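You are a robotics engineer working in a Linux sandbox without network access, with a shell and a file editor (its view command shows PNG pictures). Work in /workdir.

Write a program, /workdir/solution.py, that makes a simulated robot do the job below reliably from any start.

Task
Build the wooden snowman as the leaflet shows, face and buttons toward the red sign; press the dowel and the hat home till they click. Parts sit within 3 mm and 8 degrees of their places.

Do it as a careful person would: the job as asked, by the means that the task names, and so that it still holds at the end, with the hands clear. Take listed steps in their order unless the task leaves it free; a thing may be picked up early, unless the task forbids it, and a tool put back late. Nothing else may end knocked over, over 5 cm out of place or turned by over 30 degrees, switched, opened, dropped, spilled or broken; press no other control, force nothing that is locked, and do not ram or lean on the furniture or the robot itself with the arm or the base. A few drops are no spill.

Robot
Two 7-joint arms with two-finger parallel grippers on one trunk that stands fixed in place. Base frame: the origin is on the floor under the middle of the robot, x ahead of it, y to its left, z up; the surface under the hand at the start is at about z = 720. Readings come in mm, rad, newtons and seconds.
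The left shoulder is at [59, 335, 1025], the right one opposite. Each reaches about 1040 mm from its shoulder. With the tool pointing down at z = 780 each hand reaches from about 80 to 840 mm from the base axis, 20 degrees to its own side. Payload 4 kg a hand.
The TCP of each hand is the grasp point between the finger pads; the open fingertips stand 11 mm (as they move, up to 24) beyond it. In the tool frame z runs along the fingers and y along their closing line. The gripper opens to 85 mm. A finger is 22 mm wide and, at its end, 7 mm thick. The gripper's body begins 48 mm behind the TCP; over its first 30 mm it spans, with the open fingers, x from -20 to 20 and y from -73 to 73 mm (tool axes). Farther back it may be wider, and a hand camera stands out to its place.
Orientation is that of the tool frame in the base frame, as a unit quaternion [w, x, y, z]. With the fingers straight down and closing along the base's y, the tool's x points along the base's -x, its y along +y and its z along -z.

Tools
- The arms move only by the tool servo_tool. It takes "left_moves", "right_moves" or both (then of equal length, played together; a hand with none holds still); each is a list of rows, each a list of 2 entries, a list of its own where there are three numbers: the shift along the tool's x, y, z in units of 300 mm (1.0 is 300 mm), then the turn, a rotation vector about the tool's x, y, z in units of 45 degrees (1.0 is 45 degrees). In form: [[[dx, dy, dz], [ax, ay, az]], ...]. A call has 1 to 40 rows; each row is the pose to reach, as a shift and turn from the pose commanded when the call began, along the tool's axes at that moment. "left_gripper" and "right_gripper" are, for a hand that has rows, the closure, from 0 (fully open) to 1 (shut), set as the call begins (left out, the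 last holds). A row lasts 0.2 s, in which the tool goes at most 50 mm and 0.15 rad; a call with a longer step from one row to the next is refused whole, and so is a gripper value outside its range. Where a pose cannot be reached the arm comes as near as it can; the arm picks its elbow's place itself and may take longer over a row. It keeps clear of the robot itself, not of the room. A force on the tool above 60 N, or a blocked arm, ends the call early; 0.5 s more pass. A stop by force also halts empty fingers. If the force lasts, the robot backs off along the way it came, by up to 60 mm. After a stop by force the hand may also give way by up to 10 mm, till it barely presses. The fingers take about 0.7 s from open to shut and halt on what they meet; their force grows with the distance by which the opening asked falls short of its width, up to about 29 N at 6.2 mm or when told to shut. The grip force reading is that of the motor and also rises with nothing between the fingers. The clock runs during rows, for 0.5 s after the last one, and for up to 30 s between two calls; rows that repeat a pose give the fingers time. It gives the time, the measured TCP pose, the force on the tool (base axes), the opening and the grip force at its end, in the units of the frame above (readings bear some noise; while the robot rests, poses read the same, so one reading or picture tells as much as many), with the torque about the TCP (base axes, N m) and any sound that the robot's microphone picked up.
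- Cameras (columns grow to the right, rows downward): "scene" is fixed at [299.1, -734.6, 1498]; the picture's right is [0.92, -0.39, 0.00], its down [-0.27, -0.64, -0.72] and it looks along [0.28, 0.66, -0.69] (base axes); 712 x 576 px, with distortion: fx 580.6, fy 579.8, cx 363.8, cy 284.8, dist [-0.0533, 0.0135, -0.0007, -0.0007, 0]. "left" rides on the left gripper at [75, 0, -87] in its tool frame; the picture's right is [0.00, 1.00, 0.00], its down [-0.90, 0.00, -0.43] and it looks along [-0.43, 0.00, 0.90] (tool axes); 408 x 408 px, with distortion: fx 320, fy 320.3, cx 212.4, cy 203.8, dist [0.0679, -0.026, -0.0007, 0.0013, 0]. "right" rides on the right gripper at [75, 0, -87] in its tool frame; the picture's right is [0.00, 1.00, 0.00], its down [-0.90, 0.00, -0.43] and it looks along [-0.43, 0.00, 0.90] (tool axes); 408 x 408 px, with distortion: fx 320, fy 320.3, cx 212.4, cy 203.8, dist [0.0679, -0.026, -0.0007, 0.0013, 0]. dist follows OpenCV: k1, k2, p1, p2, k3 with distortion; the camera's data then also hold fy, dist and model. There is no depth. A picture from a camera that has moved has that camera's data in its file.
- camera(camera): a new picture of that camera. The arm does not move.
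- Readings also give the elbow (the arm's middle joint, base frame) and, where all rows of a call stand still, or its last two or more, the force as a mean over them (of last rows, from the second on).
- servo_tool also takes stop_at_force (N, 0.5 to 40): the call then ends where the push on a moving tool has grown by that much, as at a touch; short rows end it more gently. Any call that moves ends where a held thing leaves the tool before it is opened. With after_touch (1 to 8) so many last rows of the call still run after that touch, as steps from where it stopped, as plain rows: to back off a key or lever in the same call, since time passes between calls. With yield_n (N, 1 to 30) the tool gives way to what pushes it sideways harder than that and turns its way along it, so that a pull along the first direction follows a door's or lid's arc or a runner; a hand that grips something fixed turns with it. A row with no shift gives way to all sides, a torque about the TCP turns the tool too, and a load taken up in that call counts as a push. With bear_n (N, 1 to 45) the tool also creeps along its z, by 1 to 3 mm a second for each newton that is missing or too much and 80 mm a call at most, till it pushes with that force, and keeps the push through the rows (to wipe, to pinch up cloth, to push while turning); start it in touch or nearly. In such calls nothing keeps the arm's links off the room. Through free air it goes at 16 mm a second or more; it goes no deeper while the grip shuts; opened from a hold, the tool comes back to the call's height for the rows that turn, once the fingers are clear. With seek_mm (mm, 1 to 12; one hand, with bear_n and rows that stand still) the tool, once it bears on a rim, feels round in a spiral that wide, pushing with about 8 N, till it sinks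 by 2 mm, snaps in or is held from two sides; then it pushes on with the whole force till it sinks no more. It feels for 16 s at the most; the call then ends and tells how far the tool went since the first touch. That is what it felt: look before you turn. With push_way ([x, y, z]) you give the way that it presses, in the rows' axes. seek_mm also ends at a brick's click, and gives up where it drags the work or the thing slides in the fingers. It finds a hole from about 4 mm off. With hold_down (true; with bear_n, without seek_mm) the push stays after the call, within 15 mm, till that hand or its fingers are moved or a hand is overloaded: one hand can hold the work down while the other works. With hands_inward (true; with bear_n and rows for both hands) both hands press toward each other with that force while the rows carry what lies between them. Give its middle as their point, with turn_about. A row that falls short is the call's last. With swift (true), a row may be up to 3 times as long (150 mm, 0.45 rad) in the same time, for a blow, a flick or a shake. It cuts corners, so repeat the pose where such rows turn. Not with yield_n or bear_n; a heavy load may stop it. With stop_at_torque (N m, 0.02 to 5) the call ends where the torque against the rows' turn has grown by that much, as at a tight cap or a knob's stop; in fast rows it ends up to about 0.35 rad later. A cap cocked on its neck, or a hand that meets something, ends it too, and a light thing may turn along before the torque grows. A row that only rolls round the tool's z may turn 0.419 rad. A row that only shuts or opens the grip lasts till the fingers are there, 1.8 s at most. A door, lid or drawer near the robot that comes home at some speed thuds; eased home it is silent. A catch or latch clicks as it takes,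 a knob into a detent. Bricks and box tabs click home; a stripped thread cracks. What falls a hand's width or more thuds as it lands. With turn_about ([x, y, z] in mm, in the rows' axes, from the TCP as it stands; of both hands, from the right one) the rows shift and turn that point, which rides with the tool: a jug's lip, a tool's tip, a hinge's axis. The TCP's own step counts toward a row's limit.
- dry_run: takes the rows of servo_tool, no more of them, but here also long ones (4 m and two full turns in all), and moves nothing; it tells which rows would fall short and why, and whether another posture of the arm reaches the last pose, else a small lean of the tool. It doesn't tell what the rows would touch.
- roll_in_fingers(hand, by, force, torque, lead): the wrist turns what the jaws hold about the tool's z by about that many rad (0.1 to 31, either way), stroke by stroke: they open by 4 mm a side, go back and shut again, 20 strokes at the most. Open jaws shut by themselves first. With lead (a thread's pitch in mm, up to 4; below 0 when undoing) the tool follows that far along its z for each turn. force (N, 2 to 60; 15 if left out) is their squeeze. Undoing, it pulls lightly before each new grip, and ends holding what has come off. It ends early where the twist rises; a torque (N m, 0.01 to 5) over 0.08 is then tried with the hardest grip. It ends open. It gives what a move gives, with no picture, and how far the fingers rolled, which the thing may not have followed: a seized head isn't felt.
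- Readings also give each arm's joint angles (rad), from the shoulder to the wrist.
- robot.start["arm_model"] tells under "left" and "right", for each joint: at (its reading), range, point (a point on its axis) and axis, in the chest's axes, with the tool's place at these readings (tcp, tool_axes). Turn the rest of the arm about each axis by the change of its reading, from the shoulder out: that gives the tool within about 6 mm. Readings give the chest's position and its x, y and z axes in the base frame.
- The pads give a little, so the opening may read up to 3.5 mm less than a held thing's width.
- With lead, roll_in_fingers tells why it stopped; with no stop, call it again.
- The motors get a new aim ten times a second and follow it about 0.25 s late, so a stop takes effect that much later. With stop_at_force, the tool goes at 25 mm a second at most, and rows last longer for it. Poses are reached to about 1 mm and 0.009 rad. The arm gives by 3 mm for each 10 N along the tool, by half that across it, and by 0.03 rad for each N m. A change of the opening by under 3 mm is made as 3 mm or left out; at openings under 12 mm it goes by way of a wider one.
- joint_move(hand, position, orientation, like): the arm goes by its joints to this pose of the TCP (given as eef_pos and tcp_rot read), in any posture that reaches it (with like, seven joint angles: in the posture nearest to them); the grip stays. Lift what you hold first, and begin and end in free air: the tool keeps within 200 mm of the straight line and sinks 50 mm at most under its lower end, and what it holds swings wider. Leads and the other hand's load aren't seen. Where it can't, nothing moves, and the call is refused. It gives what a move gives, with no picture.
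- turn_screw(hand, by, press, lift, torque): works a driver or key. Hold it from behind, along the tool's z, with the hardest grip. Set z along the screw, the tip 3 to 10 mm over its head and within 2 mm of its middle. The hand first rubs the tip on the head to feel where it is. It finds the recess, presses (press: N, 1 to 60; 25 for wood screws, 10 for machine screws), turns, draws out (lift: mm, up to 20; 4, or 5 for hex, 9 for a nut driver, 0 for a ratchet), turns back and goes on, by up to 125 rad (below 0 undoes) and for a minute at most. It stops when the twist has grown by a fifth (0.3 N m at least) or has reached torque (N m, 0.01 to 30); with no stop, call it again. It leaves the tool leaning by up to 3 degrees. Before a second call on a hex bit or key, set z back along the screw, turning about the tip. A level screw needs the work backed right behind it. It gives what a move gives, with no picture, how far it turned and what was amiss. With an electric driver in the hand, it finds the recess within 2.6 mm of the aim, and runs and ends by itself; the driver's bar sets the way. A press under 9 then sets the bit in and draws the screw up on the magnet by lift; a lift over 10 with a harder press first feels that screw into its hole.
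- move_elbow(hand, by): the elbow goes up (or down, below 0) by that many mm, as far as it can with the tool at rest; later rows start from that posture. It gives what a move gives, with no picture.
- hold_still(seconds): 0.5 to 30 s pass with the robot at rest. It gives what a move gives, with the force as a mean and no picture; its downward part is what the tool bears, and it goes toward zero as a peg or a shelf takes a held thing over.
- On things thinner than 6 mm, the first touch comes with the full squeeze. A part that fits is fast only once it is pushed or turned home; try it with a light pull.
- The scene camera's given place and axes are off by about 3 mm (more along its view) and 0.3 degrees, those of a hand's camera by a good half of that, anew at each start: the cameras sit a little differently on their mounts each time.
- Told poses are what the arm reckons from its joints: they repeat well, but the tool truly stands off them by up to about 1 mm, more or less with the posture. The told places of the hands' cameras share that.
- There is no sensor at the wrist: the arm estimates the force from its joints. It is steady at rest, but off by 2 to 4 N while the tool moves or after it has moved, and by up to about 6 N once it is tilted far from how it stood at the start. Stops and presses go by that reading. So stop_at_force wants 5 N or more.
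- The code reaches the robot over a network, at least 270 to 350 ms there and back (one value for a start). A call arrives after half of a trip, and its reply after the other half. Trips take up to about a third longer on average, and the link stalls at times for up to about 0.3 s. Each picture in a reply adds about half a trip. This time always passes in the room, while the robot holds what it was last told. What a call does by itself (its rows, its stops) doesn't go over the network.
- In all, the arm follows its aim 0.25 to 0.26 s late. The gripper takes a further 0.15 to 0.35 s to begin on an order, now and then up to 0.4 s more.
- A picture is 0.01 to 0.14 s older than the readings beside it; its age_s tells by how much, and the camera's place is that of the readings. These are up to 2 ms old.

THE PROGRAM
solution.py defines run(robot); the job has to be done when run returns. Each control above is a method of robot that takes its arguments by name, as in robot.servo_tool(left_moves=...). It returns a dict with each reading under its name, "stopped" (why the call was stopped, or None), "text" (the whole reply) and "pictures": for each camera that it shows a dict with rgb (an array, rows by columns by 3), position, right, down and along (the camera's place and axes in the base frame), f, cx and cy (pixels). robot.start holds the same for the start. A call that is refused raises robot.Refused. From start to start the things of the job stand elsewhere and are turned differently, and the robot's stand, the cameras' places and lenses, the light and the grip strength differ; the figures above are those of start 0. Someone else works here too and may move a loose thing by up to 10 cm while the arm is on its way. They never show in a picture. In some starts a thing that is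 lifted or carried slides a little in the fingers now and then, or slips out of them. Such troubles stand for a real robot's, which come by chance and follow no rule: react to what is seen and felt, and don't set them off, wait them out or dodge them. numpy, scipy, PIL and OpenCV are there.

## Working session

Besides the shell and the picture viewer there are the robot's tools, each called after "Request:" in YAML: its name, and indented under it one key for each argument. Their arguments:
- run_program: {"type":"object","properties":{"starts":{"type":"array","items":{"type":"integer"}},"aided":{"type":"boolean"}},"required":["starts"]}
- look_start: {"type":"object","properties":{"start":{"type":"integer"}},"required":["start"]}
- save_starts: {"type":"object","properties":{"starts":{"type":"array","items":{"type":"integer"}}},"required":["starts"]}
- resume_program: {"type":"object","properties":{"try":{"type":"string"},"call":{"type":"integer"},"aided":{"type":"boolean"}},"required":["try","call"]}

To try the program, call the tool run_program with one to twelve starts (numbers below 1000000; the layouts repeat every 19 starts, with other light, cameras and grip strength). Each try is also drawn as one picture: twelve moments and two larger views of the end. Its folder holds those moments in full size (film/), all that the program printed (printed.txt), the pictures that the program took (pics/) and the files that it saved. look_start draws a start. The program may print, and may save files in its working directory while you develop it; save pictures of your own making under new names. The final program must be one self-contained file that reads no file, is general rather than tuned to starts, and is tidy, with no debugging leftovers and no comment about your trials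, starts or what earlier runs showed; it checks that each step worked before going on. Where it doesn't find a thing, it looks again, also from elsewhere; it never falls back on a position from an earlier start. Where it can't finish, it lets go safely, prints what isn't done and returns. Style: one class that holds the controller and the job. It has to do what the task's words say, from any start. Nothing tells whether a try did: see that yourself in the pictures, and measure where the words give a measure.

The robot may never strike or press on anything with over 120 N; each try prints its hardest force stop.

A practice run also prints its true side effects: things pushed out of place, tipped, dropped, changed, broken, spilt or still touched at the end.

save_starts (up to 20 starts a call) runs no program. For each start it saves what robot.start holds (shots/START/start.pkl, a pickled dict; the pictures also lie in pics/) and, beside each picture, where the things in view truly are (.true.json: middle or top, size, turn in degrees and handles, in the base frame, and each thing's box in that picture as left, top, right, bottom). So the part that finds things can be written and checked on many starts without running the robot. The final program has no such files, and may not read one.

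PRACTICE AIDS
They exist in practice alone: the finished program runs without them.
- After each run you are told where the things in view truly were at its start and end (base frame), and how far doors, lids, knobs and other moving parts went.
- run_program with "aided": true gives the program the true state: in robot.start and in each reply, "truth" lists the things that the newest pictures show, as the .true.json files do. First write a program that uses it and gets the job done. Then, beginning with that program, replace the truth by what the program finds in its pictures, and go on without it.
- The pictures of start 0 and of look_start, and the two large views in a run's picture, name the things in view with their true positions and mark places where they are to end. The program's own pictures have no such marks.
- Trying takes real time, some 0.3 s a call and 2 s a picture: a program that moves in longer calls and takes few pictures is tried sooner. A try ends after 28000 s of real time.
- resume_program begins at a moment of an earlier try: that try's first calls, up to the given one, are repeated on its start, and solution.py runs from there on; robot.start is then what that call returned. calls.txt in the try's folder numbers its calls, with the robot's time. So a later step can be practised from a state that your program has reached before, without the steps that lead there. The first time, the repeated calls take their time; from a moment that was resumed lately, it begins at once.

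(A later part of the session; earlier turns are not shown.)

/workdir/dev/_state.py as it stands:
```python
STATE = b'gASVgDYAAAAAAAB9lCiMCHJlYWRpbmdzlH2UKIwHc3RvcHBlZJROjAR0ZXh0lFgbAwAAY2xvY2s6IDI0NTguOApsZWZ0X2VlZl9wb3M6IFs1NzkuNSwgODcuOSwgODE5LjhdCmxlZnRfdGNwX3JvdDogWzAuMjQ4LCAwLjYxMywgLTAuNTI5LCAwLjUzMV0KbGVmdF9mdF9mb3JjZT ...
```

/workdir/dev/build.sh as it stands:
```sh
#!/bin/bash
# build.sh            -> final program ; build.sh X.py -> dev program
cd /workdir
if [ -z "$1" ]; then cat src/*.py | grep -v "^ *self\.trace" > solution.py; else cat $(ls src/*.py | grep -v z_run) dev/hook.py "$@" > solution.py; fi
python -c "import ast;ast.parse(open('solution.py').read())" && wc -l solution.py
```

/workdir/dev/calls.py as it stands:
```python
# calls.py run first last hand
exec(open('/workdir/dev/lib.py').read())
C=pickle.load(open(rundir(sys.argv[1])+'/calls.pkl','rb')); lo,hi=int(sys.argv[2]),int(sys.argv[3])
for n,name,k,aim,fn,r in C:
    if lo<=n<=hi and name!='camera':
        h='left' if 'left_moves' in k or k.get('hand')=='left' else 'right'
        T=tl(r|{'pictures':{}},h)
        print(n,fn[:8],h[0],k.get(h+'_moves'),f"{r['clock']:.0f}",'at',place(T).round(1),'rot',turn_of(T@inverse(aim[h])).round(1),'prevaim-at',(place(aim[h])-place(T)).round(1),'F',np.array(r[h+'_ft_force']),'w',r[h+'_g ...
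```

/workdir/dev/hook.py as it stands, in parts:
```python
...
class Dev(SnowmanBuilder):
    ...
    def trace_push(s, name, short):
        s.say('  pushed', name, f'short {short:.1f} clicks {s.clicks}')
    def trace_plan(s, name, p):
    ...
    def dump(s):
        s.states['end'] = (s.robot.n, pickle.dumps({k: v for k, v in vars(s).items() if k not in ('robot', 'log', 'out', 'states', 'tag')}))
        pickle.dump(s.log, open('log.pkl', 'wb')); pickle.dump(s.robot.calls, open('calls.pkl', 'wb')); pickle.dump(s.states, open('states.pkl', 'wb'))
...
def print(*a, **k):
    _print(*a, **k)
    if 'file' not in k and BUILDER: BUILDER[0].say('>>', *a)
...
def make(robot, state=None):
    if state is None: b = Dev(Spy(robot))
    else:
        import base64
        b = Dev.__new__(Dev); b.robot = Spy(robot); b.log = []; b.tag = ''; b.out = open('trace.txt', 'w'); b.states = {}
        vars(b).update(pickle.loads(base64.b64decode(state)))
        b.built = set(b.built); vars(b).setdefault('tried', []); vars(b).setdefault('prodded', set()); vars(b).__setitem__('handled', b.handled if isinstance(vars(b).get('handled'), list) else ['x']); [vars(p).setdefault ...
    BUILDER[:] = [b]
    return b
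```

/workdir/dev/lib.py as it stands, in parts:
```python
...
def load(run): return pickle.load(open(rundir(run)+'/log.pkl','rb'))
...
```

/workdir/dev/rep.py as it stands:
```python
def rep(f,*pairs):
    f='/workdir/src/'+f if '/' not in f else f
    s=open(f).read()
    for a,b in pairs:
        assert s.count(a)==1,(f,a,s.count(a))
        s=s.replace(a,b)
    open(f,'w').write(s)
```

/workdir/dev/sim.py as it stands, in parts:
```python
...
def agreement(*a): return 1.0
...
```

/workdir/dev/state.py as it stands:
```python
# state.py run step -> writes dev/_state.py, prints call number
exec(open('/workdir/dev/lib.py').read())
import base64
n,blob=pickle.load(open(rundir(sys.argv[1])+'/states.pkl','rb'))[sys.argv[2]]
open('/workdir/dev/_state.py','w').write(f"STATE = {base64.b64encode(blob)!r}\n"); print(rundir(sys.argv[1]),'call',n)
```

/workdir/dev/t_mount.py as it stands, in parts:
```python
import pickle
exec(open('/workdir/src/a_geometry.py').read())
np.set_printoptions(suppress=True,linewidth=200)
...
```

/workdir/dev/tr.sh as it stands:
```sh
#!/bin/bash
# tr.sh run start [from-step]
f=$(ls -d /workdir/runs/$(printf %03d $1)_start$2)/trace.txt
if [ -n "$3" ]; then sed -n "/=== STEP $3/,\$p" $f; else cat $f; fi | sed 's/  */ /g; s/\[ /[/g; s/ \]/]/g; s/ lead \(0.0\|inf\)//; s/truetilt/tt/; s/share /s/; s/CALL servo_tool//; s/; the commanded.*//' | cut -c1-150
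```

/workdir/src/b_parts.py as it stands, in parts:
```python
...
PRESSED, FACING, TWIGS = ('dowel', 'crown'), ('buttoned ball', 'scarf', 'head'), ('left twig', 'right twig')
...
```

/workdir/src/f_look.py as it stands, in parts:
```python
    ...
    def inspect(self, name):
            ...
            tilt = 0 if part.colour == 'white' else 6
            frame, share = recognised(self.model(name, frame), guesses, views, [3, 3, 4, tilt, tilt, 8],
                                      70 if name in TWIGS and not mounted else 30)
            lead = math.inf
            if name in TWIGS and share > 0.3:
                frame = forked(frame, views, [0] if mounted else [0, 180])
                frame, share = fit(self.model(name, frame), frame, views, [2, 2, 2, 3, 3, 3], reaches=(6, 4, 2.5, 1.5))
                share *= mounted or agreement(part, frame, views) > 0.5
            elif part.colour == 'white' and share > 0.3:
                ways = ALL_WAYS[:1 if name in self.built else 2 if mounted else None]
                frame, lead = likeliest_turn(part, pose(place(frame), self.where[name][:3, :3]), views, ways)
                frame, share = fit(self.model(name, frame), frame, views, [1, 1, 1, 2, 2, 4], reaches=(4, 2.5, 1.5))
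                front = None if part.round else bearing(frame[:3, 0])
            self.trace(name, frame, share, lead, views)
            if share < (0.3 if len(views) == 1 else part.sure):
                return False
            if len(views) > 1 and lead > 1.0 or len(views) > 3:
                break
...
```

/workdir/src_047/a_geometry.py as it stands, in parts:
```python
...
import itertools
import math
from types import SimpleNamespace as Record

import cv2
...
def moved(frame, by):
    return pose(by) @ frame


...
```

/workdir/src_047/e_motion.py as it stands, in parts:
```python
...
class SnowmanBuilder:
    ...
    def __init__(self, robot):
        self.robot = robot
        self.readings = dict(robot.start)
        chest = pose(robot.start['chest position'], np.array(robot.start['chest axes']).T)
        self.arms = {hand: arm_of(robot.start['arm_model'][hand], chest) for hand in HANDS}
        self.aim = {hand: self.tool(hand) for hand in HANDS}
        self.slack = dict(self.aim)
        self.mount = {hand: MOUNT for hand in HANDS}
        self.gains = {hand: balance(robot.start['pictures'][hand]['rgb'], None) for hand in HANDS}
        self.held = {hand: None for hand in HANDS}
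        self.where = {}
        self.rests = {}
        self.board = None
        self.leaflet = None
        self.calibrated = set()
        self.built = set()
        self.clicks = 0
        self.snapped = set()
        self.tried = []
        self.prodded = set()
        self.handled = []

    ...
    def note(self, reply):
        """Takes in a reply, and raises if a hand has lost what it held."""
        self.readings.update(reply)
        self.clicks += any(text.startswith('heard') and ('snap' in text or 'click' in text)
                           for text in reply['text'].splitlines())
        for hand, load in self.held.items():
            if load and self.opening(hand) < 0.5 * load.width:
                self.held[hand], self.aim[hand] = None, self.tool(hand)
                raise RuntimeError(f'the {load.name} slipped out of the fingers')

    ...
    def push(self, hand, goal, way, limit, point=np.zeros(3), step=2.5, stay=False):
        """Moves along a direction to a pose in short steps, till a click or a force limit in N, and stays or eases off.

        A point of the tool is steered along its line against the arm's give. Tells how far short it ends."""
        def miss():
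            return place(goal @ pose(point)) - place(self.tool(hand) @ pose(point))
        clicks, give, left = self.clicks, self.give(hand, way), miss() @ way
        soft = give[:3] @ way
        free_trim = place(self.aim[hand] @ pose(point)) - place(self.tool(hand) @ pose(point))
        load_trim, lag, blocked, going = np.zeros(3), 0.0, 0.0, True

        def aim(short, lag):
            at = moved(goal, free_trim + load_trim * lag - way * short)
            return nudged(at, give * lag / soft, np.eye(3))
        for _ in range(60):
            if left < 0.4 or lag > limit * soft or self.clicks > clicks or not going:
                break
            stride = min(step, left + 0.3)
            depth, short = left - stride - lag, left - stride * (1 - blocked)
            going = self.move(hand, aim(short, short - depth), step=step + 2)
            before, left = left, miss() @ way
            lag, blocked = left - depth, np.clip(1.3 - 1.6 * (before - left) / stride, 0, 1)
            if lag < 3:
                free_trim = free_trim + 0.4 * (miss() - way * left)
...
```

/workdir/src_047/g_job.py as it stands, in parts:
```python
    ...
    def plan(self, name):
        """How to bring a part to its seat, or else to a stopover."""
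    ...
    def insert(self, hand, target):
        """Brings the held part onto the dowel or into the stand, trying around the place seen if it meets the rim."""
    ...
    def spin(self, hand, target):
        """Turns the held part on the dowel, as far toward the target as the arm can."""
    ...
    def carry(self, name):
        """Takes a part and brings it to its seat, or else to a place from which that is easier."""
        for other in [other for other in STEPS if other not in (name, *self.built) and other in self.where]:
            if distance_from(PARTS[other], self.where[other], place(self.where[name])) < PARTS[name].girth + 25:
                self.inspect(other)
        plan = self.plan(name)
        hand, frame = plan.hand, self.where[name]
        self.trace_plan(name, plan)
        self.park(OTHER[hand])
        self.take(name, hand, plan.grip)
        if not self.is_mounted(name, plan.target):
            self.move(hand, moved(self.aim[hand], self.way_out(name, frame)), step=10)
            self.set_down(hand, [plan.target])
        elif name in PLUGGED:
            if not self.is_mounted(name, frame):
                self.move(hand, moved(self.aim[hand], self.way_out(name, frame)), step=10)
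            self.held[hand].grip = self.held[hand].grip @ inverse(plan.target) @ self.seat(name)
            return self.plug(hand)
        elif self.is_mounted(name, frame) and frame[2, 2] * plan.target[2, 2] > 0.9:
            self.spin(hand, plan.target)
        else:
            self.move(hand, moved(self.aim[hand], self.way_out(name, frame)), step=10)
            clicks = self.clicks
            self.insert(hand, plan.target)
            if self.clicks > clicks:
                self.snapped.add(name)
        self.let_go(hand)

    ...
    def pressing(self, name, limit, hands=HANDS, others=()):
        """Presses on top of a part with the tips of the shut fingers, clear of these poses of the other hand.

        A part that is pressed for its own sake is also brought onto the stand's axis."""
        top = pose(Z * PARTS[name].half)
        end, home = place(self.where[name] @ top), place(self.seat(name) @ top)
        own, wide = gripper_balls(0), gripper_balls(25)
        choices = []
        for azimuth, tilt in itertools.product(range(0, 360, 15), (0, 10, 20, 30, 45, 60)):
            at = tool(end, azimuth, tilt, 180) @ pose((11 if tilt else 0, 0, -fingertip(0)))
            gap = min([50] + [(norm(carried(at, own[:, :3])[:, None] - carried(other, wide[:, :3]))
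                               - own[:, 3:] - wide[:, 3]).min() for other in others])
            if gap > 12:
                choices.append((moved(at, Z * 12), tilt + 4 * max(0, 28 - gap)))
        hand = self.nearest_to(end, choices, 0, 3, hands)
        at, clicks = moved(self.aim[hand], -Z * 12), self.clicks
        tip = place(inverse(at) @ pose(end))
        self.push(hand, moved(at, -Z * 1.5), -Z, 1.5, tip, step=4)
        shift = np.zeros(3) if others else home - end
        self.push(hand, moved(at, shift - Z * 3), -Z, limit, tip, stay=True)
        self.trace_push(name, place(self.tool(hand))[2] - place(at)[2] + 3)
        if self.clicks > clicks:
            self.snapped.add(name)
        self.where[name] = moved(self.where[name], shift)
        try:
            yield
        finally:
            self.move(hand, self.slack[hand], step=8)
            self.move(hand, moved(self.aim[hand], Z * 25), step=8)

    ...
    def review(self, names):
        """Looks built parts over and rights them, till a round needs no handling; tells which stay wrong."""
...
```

```bash
cd /workdir && python - <<'E'
exec(open('/workdir/dev/rep.py').read())
rep('a_geometry.py',("import math\n","import math\nimport re\n"))
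rep('e_motion.py',
("        self.clicks = 0\n",""),
('''        """Takes in a reply, and raises if a hand has lost what it held."""
        self.readings.update(reply)
        self.clicks += any(text.startswith('heard') and ('snap' in text or 'click' in text)
                           for text in reply['text'].splitlines())
''','''        """Takes in a reply with its sounds, and raises if a hand has lost what it held."""
        self.readings.update(reply)
        for sound in re.findall('snap|click|pop', ' '.join(re.findall('heard:.*', reply['text']))):
            if sound == 'pop':
                self.home.discard('crown' if 'crown' in self.home else 'dowel')
            else:
                self.home.add('crown' if 'dowel' in self.home else 'dowel')
'''),
("        self.snapped = set()\n","        self.home = set()\n"),
("clicks, give, left = self.clicks, self.give","home, give, left = set(self.home), self.give"),
("self.clicks > clicks or","self.home > home or"),
)
rep('g_job.py',
('''            clicks = self.clicks
            self.insert(hand, plan.target)
            if self.clicks > clicks:
                self.snapped.add(name)
''','''            self.insert(hand, plan.target)
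'''),
("at, clicks = moved(self.aim[hand], -Z * 12), self.clicks","at = moved(self.aim[hand], -Z * 12)"),
('''        if self.clicks > clicks:
            self.snapped.add(name)
        self.where[name] = moved''','''        self.where[name] = moved'''),
("            self.spin(hand, plan.target)\n","            self.home.discard('nose')\n            self.spin(hand, plan.target)\n"),
)
rep('f_look.py',
('''            elif part.colour == 'white' and share > 0.3:
''','''            elif name == 'crown':
                share *= agreement(part, frame, views) > 0.25
            elif part.colour == 'white' and share > 0.3:
'''))
s=open('/workdir/src/g_job.py').read().replace('self.snapped','self.home'); open('/workdir/src/g_job.py','w').write(s)
rep('/workdir/dev/hook.py',("clicks {s.clicks}","clicks {len(s.home)}"),("b.built = set(b.built);","b.built = set(b.built); vars(b).setdefault('home', vars(b).get('snapped'));"))
E
grep -n "clicks\|snapped" src/*.py dev/sim.py; grep -n "heard" dev/sim.py; grep -n "home" src/*.py | grep -v "self.home" | cut -c1-170
```

```text
dev/sim.py:80:    def pinch(s): super().pinch(); s.snapped.add('nose')
dev/sim.py:81:    def press_twigs(s): super().press_twigs(); s.snapped.update(TWIGS)
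dev/sim.py:82:    def press(s,name): super().press(name); s.snapped.add(name)
src/a_geometry.py:4:Every part has its z along its bore or peg and goes home along its -z; its x is the snowman's front.
src/g_job.py:12:        """Whether a part at this pose is in the stand, on the dowel or in its socket, home or not."""
src/g_job.py:285:            home = target @ inverse(load.grip)
src/g_job.py:286:            across = home[:3, 1]
src/g_job.py:287:            entry = moved(home, self.way_out(name, target) + aside * across + ahead * np.cross(across, way))
src/g_job.py:288:            lead = place(inverse(home) @ moved(target, way * PARTS[name].half))
src/g_job.py:298:                    self.push(hand, moved(home, way * 2), way, 16)
src/g_job.py:300:                    self.move(hand, moved(home, -way * min(7, (place(home) - place(entry)) @ way - 16)), step=6)
src/g_job.py:301:                    self.push(hand, home, way, 3, step=4)
src/g_job.py:368:        """Presses the nose home by pinching it and the head, which leaves the loose stand where it is."""
src/g_job.py:388:        """Presses both twigs home at once, each hand bearing the other one's push."""
src/g_job.py:458:        end, home = place(self.where[name] @ top), place(self.seat(name) @ top)
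src/g_job.py:471:        shift = np.zeros(3) if others else home - end
src/g_job.py:482:        """Presses a part home."""
```

```bash
cd /workdir && sed -i 's/s\.snapped/s.home/g' dev/sim.py && cat dev/sim.py && python dev/state.py 47:52 end && python - <<'E'
import pickle
for s in (52,57,53,54,55,65):
    st=pickle.load(open(f'/workdir/runs/047_start{s}/states.pkl','rb'))
    print(s,{k:v[0] for k,v in st.items()})
E
```

```text
# sim.py seeds layouts : kinematic run of the whole job with perfect sight
exec(open('/workdir/dev/lib.py').read())
import traceback, collections
SRC={}
for r in (39,41,42,46):
    for d in glob.glob(f'/workdir/runs/0{r}_*'): SRC[int(d.split('start')[1])%19]=d
builder('42:26')
def quat(T): return np.roll(Rotation.from_matrix(T[:3,:3]).as_quat(),1)
class Fake:
    class Refused(Exception): pass
    def __init__(s,b,rng): s.b=b; s.rng=rng; s.rows=0; s.swings=0; s.shorts=0; s.low=(99,None); s.minroom=9
    def servo_tool(s,**k):
        b=s.b; out={'stopped':None,'text':''}
        for h in HANDS:
            if h+'_moves' not in k: continue
            arm=b.arms[h]; j=b.joints(h); base=b.tool(h); J=[]
            for sh,tu in k[h+'_moves']:
                goal=base@pose(np.array(sh)*300,turn(np.array(tu)*45)[:3,:3])
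                j=j+s.rng.normal(0,0.004,7)
                for _ in range(6):
                    ch,miss=joint_step(arm,j,goal); j=np.clip(j+ch,arm.limits[:,0],arm.limits[:,1])
                    if miss<1e-4: break
                J.append(j); s.rows+=1
                if miss>1e-2:
                    out['text']='short'; s.shorts+=1; b.say('SHORT',h,j.round(2),stack()); goal=forward(arm,j)[0]; break
            s.minroom=min(s.minroom,joint_room(arm,np.array(J)).min())
            if h+'_gripper' in k: out[h+'_gripper_width']=max(FULL_OPENING*(1-k[h+'_gripper']),b.block[h])
            out.update({h+'_eef_pos':place(goal),h+'_tcp_rot':quat(goal),h+'_joint angles':j})
            if 'go' in stack():
                c=b.clearance(h,np.array(J),out.get(h+'_gripper_width')).min()
                if c<s.low[0]: s.low=(round(c,1),stack())
                if c<3:
                    pts,rad=arm_balls(arm,np.array(J),b.hand_balls(h,out.get(h+'_gripper_width')))
                    things={**{n:(PARTS[n],f) for n,f in b.where.items()},**b.rests}
                    g={n:round(float((distance_from(p,f,pts)-rad).min()),1) for n,(p,f) in things.items()}
                    i=b.clearance(h,np.array(J),out.get(h+'_gripper_width')).argmin()
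                    k_=(pts[i,:,2]-rad).argmin(); b.say('lowest ball',k_,len(rad),pts[i,k_].round(),rad[k_],'held',b.held[h] and b.held[h].name,'gaps',(b.gaps(pts[i])-rad).min().round(1),(b.gaps(pts[i])-rad).argmin(),'tool',place(forward(arm,J[i])[0]).round())
                    b.say('LOW',round(c,1),h,f'row {i}/{len(J)}','noarm',round(b.clearance(h,np.array(J),out.get(h+'_gripper_width'),('other arm',)).min(),1),{n:v for n,v in g.items() if v<3},stack())
        return out
    def joint_move(s,hand,position,orientation,like):
        s.swings+=1
        return {'stopped':None,'text':'',hand+'_eef_pos':np.array(position),hand+'_tcp_rot':np.array(orientation),hand+'_joint angles':np.array(like)}
def stack(): return [f.name for f in traceback.extract_stack() if f.name not in ('<module>','one','servo','servo_tool','stack','build','follow_leaflet','do_step','<genexpr>','move','amend')]
def recognised(part,guesses,*a):
    L=sys._getframe(1).f_locals
    return L['frame'],1.0
def fit(part,frame,*a,**k): return frame,1.0
def likeliest_turn(part,frame,*a): return frame,9
def covered(view,*a): return view
def banded(frame,views): return frame
def forked(frame,*a): return frame
def agreement(*a): return 1.0
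class Sim(SnowmanBuilder):
    def say(s,*a): s.lines.append(' '.join(map(str,a)))
    def picture(s,hand): s.pics+=1; return Record(hand=hand,tool=s.tool(hand),camera=s.tool(hand)@MOUNT)
    def trace_push(s,*a): pass
    def trace_plan(s,name,p): s.plans.append(name[:4]); s.verbose and print('PLAN',name,p.hand,round(p.cost),place(p.target).round())
    def stand_in(s,view): return s.where['stand']
    def see_load(s,hand,view): return 1.0
    def see_host(s,*a): return True
    def prepare(s): return True
    def watch(s,hand):
        try: 
            load=s.held[hand]; keep=load.grip,s.where[HOSTS[load.name]]
            super().watch(hand); load.grip,s.where[HOSTS[load.name]]=keep
        except LookupError: s.say('no watch',s.held[hand].name); raise
    def grip(s,name,hand,frame):
        s.block[hand]=s.jaws(name)[0]-1; super().grip(name,hand,frame)
    def let_go(s,hand):
        s.block[hand]=0; name=s.held[hand].name; super().let_go(hand)
        if s.is_mounted(name,s.where[name]):
            off=inverse(s.seat(name))@s.where[name]
            s.where[name]=s.where[name]@pose(-Z*off[2,3]*np.sign(off[2,2]))
            if name in FACING and name not in s.built and s.rng.random()<s.twist: s.where[name]=s.where[name]@turn(Z*s.rng.uniform(-25,25))
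            if name in PLUGGED and s.rng.random()<s.twist:
                a=s.rng.uniform(-12,12); c=place(s.where['stand'])
                for n in s.where:
                    if n in (('head','nose') if name=='nose' else ('buttoned ball','scarf','head','nose',*TWIGS)) and s.is_mounted(n,s.where[n]) or n==name: s.turned[n]=turned(s.where[n],Z*a,c)
                s.where.update(s.turned); s.turned={}
    def pinch(s): super().pinch(); s.home.add('nose')
    def press_twigs(s): super().press_twigs(); s.home.update(TWIGS)
    def press(s,name): super().press(name); s.home.add(name)
    @contextlib.contextmanager
    def attempt(s,what):
        try: yield
        except Exception as e: s.say('>>',what,repr(e),[f.name for f in traceback.extract_tb(e.__traceback__)][2:])
    def review(s,names):
        r=super().review(names)
        if r: s.say('review wrong',r)
        return r
def one(layout,seed,verbose=False):
    global TRIES; TRIES=6
    b=builder(SRC[layout],'dowel'); b.__class__=Sim; TRIES=6
    rng=np.random.default_rng(seed*100+layout); b.rng=rng; b.robot=Fake(b,rng); b.lines=[]; b.pics=0; b.plans=[]; b.block=dict(left=0,right=0); b.handled=[]; b.prodded=set(); b.turned={}; b.verbose=verbose
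    b.twist=0.3*(seed>0); b.rests={}; [b.note_rest(n) for n in RESTS if n in b.where]
    for h in HANDS:
        T=forward(b.arms[h],b.joints(h))[0]; b.readings[h+'_eef_pos']=place(T); b.readings[h+'_tcp_rot']=quat(T); b.aim[h]=T
    moves=[]
    for name in ['stand',*STEPS] if seed else []:
        if rng.random()<(0.3 if name not in RESTS else 0.15):
            for _ in range(50):
                sh=heading(rng.uniform(0,360))*rng.uniform(20,100); T=moved(b.where[name],sh); p=PARTS[name]
                if name in RESTS:
                    model,ways=restings(name)[1]; w=ways[rng.integers(len(ways))]; T=pose((*place(T)[:2],w[2,3]),w[:3,:3]); T=righted(name,T)
                else: T=turned(T,Z*rng.uniform(-1,1)*(10 if name=='stand' else 180))
                B=balls_of(p,T)
                if (b.gaps(B[:,:3],(name,'sign'))-B[:,3]).min()>(40 if name=='stand' else 12) and cv2.pointPolygonTest(b.board,tuple(place(T)[:2]),True)>p.radius:
                    if name=='stand': b.set_stand(T)
                    else: b.where[name]=T
                    moves.append(name); break
    t=time.time(); stand=place(b.where['stand'])[:2].round()
    undone=b.follow_leaflet()
    for h in HANDS:
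        if not b.park(h): b.say('not parked',h) if norm(place(b.aim[h])[:2]-stand)<250 else 0
    r=b.robot
    print(f'L{layout} seed {seed} stand {stand} {"UNDONE "+str(undone) if undone else "ok"} rows {r.rows} swings {r.swings} pics {b.pics} plans {len(b.plans)} room {r.minroom:.2f} low {r.low[0]} {time.time()-t:.0f}s moved {moves}',flush=True)
    for l,n in collections.Counter(b.lines).items(): print('     ',n,l[:230],flush=True)
    return b
if __name__=='__main__':
    for seed in eval(sys.argv[1]):
        for layout in eval(sys.argv[2]): one(layout,seed,len(sys.argv)>3)
/workdir/runs/047_start52 call 705
52 {'dowel': 27, 'end': 705, 'large ball': 110, 'buttoned ball': 151, 'scarf': 189, "buttoned ball'": 230, "scarf'": 235, 'head': 239, 'brim': 278, 'crown': 315, 'nose': 384, 'left twig': 479, 'right twig': 537, "buttoned ball''": 608, "scarf''": 613, "head'": 639, "crown'": 645, "nose'": 650, "left twig'": 656, "right twig'": 660, "buttoned ball'''": 666, "scarf'''": 672, "head''": 677, "crown''": 683, "nose''": 689, "left twig''": 693, "right twig''": 699}
57 {'dowel': 28, 'end': 773, 'large ball': 100, 'buttoned ball': 139, 'scarf': 175, "buttoned ball'": 214, "scarf'": 220, 'head': 224, 'brim': 262, 'crown': 300, 'nose': 363, 'left twig': 462, 'right twig': 518, "buttoned ball''": 588, "scarf''": 594, "head'": 600, "crown'": 631, "nose'": 636, "left twig'": 643, "right twig'": 650, "buttoned ball'''": 654, "scarf'''": 660, "head''": 686, "crown''": 692, "nose''": 696, "left twig''": 701, "right twig''": 705, "buttoned ball''''": 710, "scarf''''": 717, "head'''": 721, "crown'''": 750, "nose'''": 756, "left twig'''": 761, "right twig'''": 765}
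53 {'dowel': 28, 'end': 742, 'large ball': 96, 'buttoned ball': 134, 'scarf': 172, "buttoned ball'": 211, "scarf'": 216, 'head': 220, 'brim': 300, 'crown': 335, 'nose': 377, 'left twig': 479, 'right twig': 539, "buttoned ball''": 646, "scarf''": 653, "head'": 678, "crown'": 684, "nose'": 688, "left twig'": 692, "right twig'": 699, "buttoned ball'''": 704, "scarf'''": 709, "head''": 714, "crown''": 720, "nose''": 725, "left twig''": 731, "right twig''": 736}
54 {'dowel': 27, 'end': 683, 'large ball': 95, 'buttoned ball': 135, 'scarf': 173, "buttoned ball'": 214, "scarf'": 219, 'head': 223, 'brim': 262, 'crown': 299, 'nose': 338, 'left twig': 437, 'right twig': 496, "buttoned ball''": 578, "scarf''": 602, "head'": 606, "crown'": 612, "nose'": 635, "left twig'": 639, "right twig'": 643, "buttoned ball'''": 647, "scarf'''": 653, "head''": 658, "crown''": 664, "nose''": 669, "left twig''": 674, "right twig''": 678}
55 {'dowel': 27, 'end': 736, 'large ball': 99, 'buttoned ball': 142, 'scarf': 178, "buttoned ball'": 236, "scarf'": 241, 'head': 245, 'brim': 283, 'crown': 342, 'nose': 419, 'left twig': 514, 'right twig': 573, "buttoned ball''": 643, "scarf''": 668, "head'": 673, "crown'": 679, "nose'": 685, "left twig'": 690, "right twig'": 694, "buttoned ball'''": 699, "scarf'''": 706, "head''": 710, "crown''": 716, "nose''": 720, "left twig''": 725, "right twig''": 729}
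65 {'dowel': 28, 'end': 726, 'large ball': 96, 'buttoned ball': 134, 'scarf': 173, "buttoned ball'": 215, "scarf'": 220, 'head': 224, 'brim': 260, 'crown': 296, 'nose': 337, 'left twig': 439, "buttoned ball''": 495, 'right twig': 561, "buttoned ball'''": 634, "scarf''": 638, "head'": 644, "crown'": 671, "nose'": 675, "left twig'": 680, "right twig'": 684, "buttoned ball''''": 689, "scarf'''": 694, "head''": 698, "crown''": 704, "nose''": 710, "left twig''": 715, "right twig''": 719}
```

```bash
cd /workdir && cat > dev/x8.py <<'E'
TRIES = 4
def run(robot):
    b = make(robot, STATE)
    try:
        b.home.discard('nose')
        print(b.review(('nose', *TWIGS, 'head')))
    finally:
        b.dump()
E
dev/build.sh dev/_state.py dev/x8.py
```

```text
2033 solution.py
```

Request:
resume_program:
  try: "047_start52"
  call: 705
  aided: true

```text
start 52: the program ran to its end; ended at 1789 s after 107 calls; force stops 0; side effects: none; picture: runs/048_start52/film.png
truly, at the start (base frame, mm): large ball middle [666.0, 128.0, 749.0], turned 78.0 degrees; buttoned ball middle [595.0, -299.0, 745.0], turned 8.0 degrees; felt scarf middle [513.0, 346.0, 730.0], turned -103.0 degrees; snowman head middle [637.0, 40.0, 742.0], turned -105.0 degrees; hat brim middle [705.0, -285.0, 737.0], turned -90.0 degrees; carrot nose middle [585.0, 205.0, 742.0], turned 180.0 degrees; twig arm middle [565.0, 297.0, 742.0], turned 90.0 degrees; twig arm middle [575.0, -397.0, 742.0], turned -90.0 degrees; long dowel middle [715.0, -185.0, 804.0], turned -180.0 degrees; hat crown middle [677.0, -346.0, 739.0], turned -74.0 degrees; log stand middle [645.0, -65.0, 743.0], turned -90.0 degrees; snowman project board middle [625.0, -65.0, 738.0], turned -90.0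 degrees
truly, at the end (base frame, mm): large ball middle [648.0, -59.0, 769.0], turned 142.0 degrees; buttoned ball middle [646.0, -59.0, 811.0], turned -85.0 degrees; felt scarf middle [650.0, -55.0, 834.0], turned -83.0 degrees; snowman head middle [646.0, -58.0, 854.0], turned -83.0 degrees; hat brim middle [644.0, -57.0, 873.0], turned -52.0 degrees; carrot nose middle [619.0, -61.0, 854.0], turned -174.0 degrees; twig arm middle [643.0, -22.0, 827.0], turned 96.0 degrees; twig arm middle [648.0, -97.0, 829.0], turned -88.0 degrees; hat crown middle [644.0, -57.0, 888.0], turned -37.0 degrees; log stand middle [649.0, -60.0, 743.0], turned -86.0 degrees; snowman project board middle [625.0, -65.0, 738.0], turned -90.0 degrees; snowman leaflet middle [917.0, -9.0, 853.0], turned -97.0 degrees
[]
```

```bash
cd /workdir && dev/tr.sh 48 52 | cut -c1-140 | head -70; python dev/calls.py 48:52 1 45
```

```text
[0 1500s] === STEP nose
[2 1503s] inspect nose r 1 [616.7 -63.7 854.5] az 151.7 tilt 90.3 s0.93 err [1.7 0.3 -0.5] yaw -6.7 tt 60
[5 1514s] inspect nose r 2 [615.8 -64. 854.9] az 6.4 tilt 87.2 s0.84 err [0.8 -0. -0.1] yaw -0.1 tt 60
[8 1522s] pushed nose short 65.6 clicks 4
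[16 1542s] inspect nose r 1 [617.8 -62.4 854.3] az -167.9 tilt 91.4 s0.98 err [0.8 0.6 0.3] yaw 0.6 tt 59
[19 1551s] inspect nose r 2 [618.4 -62.8 854.] az 136.9 tilt 91.2 s1.00 err [1.4 0.2 -0.] yaw 0.7 tt 59
[19 1551s] === DONE nose
[19 1551s] === STEP left twig
[23 1564s] inspect left twig r 1 [645.3 -23.1 826.1] az -85.6 tilt 67.0 s0.88 err [3.3 -0.1 -0.9] yaw -1.2 tt 24
[25 1569s] inspect left twig r 2 [642.7 -23.6 827.2] az -87.1 tilt 66.4 s0.91 err [0.7 -0.6 0.2] yaw -0.2 tt 24
[25 1569s] === DONE left twig
[25 1569s] === STEP right twig
[27 1577s] inspect right twig r 1 [648.3 -96.3 828.6] az 72.6 tilt 64.0 s0.81 err [-1.7 1.7 -0.4] yaw -0.2 tt 30
[29 1581s] inspect right twig r 2 [649.8 -98.1 829.6] az 69.5 tilt 64.2 s0.93 err [-0.2 -0.1 0.6] yaw -0.7 tt 30
[29 1581s] === DONE right twig
[29 1581s] === STEP head
[31 1583s] inspect head r 1 [644.5 -58.2 854.5] az -173.2 tilt 0.3 s0.86 lead 1.8 err [-0.5 0.8 0.5] yaw -0.2 tt 2
[35 1597s] inspect head r 2 [643.9 -59. 854.4] az -171.9 tilt 2.1 s0.83 lead 3.7 err [-1.1 -0. 0.4] yaw 1.1 tt 2
[35 1597s] PLAN head right cost 56 pick az 8 tilt 90 camaz 118 put az 4 tilt 90 camaz 55 [648. -60. 854.] yaw -176 grip [0. 0. 11.1]
[39 1609s] take head r 1 [644.5 -58.7 854.] az -172.5 tilt 0.0 s0.97 err [-0.5 0.3 -0.] yaw 0.5 tt 2
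[51 1632s] inspect head r 1 [644.7 -59.5 854.6] az -176.4 tilt 1.0 s0.83 lead 2.2 err [-0.3 -0.5 0.6] yaw -0.4 tt 1
[55 1645s] inspect head r 2 [645.2 -59.9 854.5] az -176.5 tilt 0.9 s0.89 lead 3.3 err [0.2 -0.9 0.5] yaw -0.5 tt 1
[55 1645s] === DONE head
[55 1645s] === STEP nose
[57 1648s] inspect nose r 1 [617.6 -58.5 853.4] az -105.2 tilt 90.0 s0.98 err [0.6 3.5 -0.6] yaw -2.7 tt 60
[60 1656s] inspect nose r 2 [618. -61.9 854.9] az -73.2 tilt 89.7 s0.95 err [1. 0.1 0.9] yaw -1.8 tt 60
[65 1674s] pushed nose short 65.6 clicks 4
[71 1690s] inspect nose r 1 [619.1 -60.9 854.1] az -173.9 tilt 91.5 s1.00 err [0.1 0.1 0.1] yaw 0.4 tt 59
[73 1696s] inspect nose r 2 [619.2 -60.9 853.7] az 172.1 tilt 91.2 s1.00 err [0.2 0.1 -0.3] yaw 0.1 tt 59
[73 1696s] === DONE nose
[73 1696s] === STEP left twig
[75 1698s] inspect left twig r 1 [642.6 -22.9 826.7] az -86.0 tilt 66.3 s0.98 err [-0.4 -0.9 -0.3] yaw -1.6 tt 24
[77 1704s] inspect left twig r 2 [644.1 -21.7 827.] az -82.3 tilt 65.6 s0.91 err [1.1 0.3 0.] yaw 2.5 tt 24
[77 1704s] === DONE left twig
[77 1704s] === STEP right twig
[79 1706s] inspect right twig r 1 [649.7 -98.6 829.7] az 8.6 tilt 66.4 s0.66 err [1.7 -1.6 0.7] yaw 4.7 tt 28
[82 1718s] inspect right twig r 2 [647.4 -98. 830.4] az 71.6 tilt 66.1 s0.81 err [-0.6 -1. 1.4] yaw 3.0 tt 28
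[82 1718s] === DONE right twig
[82 1718s] === STEP head
[84 1722s] inspect head r 1 [645.8 -57.4 854.3] az -174.2 tilt 0.6 s0.90 lead 1.7 err [-0.2 0.6 0.3] yaw -1.2 tt 2
[88 1735s] inspect head r 2 [645.1 -58.3 854.5] az -173.0 tilt 1.1 s0.84 lead 4.3 err [-0.9 -0.3 0.5] yaw -0.0 tt 2
[88 1735s] === DONE head
[88 1735s] === STEP nose
[90 1738s] inspect nose r 1 [619. -60.7 853.9] az -171.9 tilt 92.1 s0.96 err [0. 0.3 -0.1] yaw 1.4 tt 59
[93 1746s] inspect nose r 2 [619.7 -60.8 853.7] az -145.4 tilt 91.5 s0.97 err [0.7 0.2 -0.3] yaw 1.6 tt 59
[93 1746s] === DONE nose
[93 1746s] === STEP left twig
[95 1751s] inspect left twig r 1 [643.9 -21.6 827.4] az -83.8 tilt 66.7 s0.95 err [0.9 0.4 0.4] yaw -1.2 tt 24
[97 1757s] inspect left twig r 2 [642.9 -21.8 827.7] az -84.8 tilt 66.1 s0.94 err [-0.1 0.2 0.7] yaw 0.1 tt 24
[97 1757s] === DONE left twig
[97 1757s] === STEP right twig
[99 1763s] inspect right twig r 1 [648.2 -97.6 830.5] az 73.2 tilt 64.2 s0.88 err [0.2 -0.6 1.5] yaw -0.1 tt 28
[101 1769s] inspect right twig r 2 [646.5 -97.1 829.9] az 73.1 tilt 64.5 s0.83 err [-1.5 -0.1 0.9] yaw 2.7 tt 28
[101 1769s] === DONE right twig
[101 1769s] === STEP head
[103 1772s] inspect head r 1 [646.1 -57.3 854.5] az -174.9 tilt 0.7 s0.90 lead 1.8 err [0.1 0.7 0.5] yaw -1.9 tt 2
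[107 1788s] inspect head r 2 [645.7 -57.6 854.2] az -173.0 tilt 1.9 s0.83 lead 3.8 err [-0.3 0.4 0.2] yaw 0.0 tt 2
[107 1788s] === DONE head
[107 1788s] >> []
1 <genexpr r 10 1503 at [590.6 -86.4 919.2] rot [ 43.2 -21.3 -17.7] prevaim-at [-160.6 -343.6   80.8] F [ 1.1  3.5 -0.7] w 85.2 0.1
3 <genexpr r 25 1510 at [ 569.5  -80.5 1060.3] rot [-107.   -61.8  100.9] prevaim-at [  21.6   -6.  -141.7] F [-2.3  1.5 -2. ] w 85.2 0.0
4 <genexpr r 14 1514 at [559.9 -78.9 894.4] rot [-63.3  -2.9  28.5] prevaim-at [  9.3  -2.3 165.6] F [-2.8  3.1 -2.8] w 85.2 0.1
6 <genexpr r 12 1518 at [ 630.  -116.   897.4] rot [58.6 56.7 22.6] prevaim-at [-70.2  37.1  -3.2] F [-0.6  2.6 -2.4] w 85.2 0.0
7 pinch r 7 1520 at [629.3 -69.4 859.2] rot [-0.1  0.2 -0.1] prevaim-at [  0.5 -46.1  38.5] F [-0.6  1.6 -0.6] w 85.2 0.0
8 pinch r 2 1522 at [629.8 -69.9 859.5] rot [-0.1  0.2 -0.1] prevaim-at [-0.4  0.4 -0.4] F [-0.1  1.6 -0.9] w 65.6 12.2
9 pinch r 2 1524 at [629.7 -69.8 859.6] rot [-0.1  0.2 -0.1] prevaim-at [-0.3  0.3 -0.5] F [-0.6  2.1 -1.2] w 85.2 0.0
10 pinch r 6 1526 at [ 630.3 -115.8  898.1] rot [-0.2  0.2 -0.1] prevaim-at [ -0.9  46.3 -39. ] F [ 0.   3.3 -1.5] w 85.2 0.0
11 <genexpr r 6 1528 at [ 629.6 -115.6 1060.5] rot [-0.1  0.2 -0.1] prevaim-at [   0.2    0.1 -162.8] F [-1.2  3.3 -0.9] w 85.2 0.1
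12 <genexpr r None 1537 at [ 549.2  -55.6 1059.6] rot [-30.6 -20.6 -62.3] prevaim-at [ 80.6 -59.9   0.4] F [-2.1  3.6 -0.8] w 85.2 0.0
13 <genexpr r 8 1539 at [548.7 -55.4 827.2] rot [-0.  -0.2  0.2] prevaim-at [  0.3  -0.4 232.8] F [-1.8  1.1 -0.8] w 85.2 0.1
15 <genexpr r 6 1542 at [553.  -76.1 872.9] rot [-27.4 -18.5  12.1] prevaim-at [ -4.   20.3 -45.9] F [-1.8  2.6 -1.3] w 85.2 0.1
17 <genexpr r 25 1549 at [612.5 -91.5 969.9] rot [-95.5 -40.1 123.9] prevaim-at [-59.6  15.6 -97.3] F [-0.9  3.2 -0.5] w 85.2 0.0
18 <genexpr r 5 1551 at [618.  -93.1 918.4] rot [ 2.1 -5.9 14.4] prevaim-at [-5.6  1.9 51.6] F [-0.3  3.7  0.3] w 85.2 0.1
20 <genexpr r 6 1554 at [ 617.6  -92.8 1060.6] rot [ 0.1  0.1 -0. ] prevaim-at [   0.2    0.2 -142.1] F [ 0.4  2.5 -1.1] w 85.2 0.0
21 <genexpr r None 1562 at [ 602.8   -0.6 1060.3] rot [-20.5 -20.6 -75.6] prevaim-at [ 15.  -92.   -0.3] F [-3.9  1.5 -0.6] w 85.2 0.1
22 <genexpr r 6 1564 at [602.2  -1.  891.8] rot [ 0.2 -0.   0. ] prevaim-at [  0.4   0.7 168.2] F [-2.8  1.   0.1] w 85.2 0.0
24 <genexpr r 16 1569 at [595.    1.6 883.9] rot [ 63.5 -36.9 -83.4] prevaim-at [ 7.6 -1.9  7.9] F [-2.6  2.3 -0.6] w 85.2 0.1
26 <genexpr r 29 1577 at [ 645.5 -156.5  884.4] rot [  84.4   48.6 -107.6] prevaim-at [-50.5 157.9  -0.4] F [0.6 1.8 1.6] w 85.2 0.0
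28 <genexpr r 12 1581 at [ 618.2 -127.   896.9] rot [ -0.1  31.5 -72.5] prevaim-at [ 26.7 -28.9 -12.5] F [ 0.7  1.2 -1. ] w 85.2 0.0
30 <genexpr r 4 1583 at [622.3 -94.  907.9] rot [16.7 -1.  -2.3] prevaim-at [ -4.1 -32.9 -11.2] F [ 0.4  3.6 -2. ] w 85.2 0.0
32 <genexpr r 6 1586 at [ 622.2  -95.1 1060.7] rot [-0.1 -0.1  0.1] prevaim-at [  -0.1    0.9 -153.4] F [-1.8  3.6 -1.2] w 85.2 0.0
33 <genexpr r None 1595 at [ 589.7  -65.1 1060.3] rot [ 56.2  15.  -92.2] prevaim-at [ 32.4 -29.1  -0.3] F [-2.2  2.  -1.2] w 85.2 0.0
34 <genexpr r 6 1597 at [589.2 -64.8 893.5] rot [-0.1 -0.   0. ] prevaim-at [  0.4   0.1 166.5] F [-3.3  1.5 -0.7] w 85.2 0.1
36 ready_fi r 2 1600 at [589.4 -65.  894. ] rot [-0.1 -0.   0. ] prevaim-at [ 0.2  0.3 -0.1] F [-3.4  1.3 -0.9] w 54.5 0.0
37 take r 22 1605 at [585.2 -66.4 934.2] rot [-157.9   17.4   43.8] prevaim-at [  4.4   1.7 -40.3] F [-2.3  2.4 -2.7] w 54.5 0.1
38 take r 12 1609 at [583.8 -67.7 853.6] rot [-69.5 -11.5  10.3] prevaim-at [ 1.4  0.9 80.3] F [-1.5  0.4 -3.6] w 54.5 0.0
40 take r 5 1611 at [624.2 -62.5 854.5] rot [0.  0.  0.2] prevaim-at [-40.9  -5.2  -0.5] F [-1.9  3.7 -1.4] w 54.5 0.1
41 push r 2 1612 at [628.8 -60.2 854.1] rot [0.  0.  0.2] prevaim-at [-4.8 -1.5 -0.1] F [-2.7  3.5 -0.8] w 54.5 0.2
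42 push r 2 1614 at [633.5 -60.1 853.8] rot [0.1 0.  0.1] prevaim-at [-4.7 -0.2 -0.3] F [-2.5  3.3 -1.5] w 54.5 0.2
43 grip r 2 1616 at [633.7 -60.5 853.8] rot [0.1 0.  0.1] prevaim-at [-0.6  0.5 -0.3] F [-1.9  3.4 -1.5] w 37.6 40.5
44 carry r 4 1618 at [633.5 -59.8 853.8] rot [-0.   0.  -3.7] prevaim-at [-0.4 -0.2 -0.3] F [-2.6  1.3 -1.7] w 37.6 41.0
45 draw_bac r 2 1620 at [633.5 -59.7 853.9] rot [-0.1  0.   0.2] prevaim-at [-0.4  0.4 -0.4] F [-2.7  1.9 -1.8] w 54.0 0.1
```

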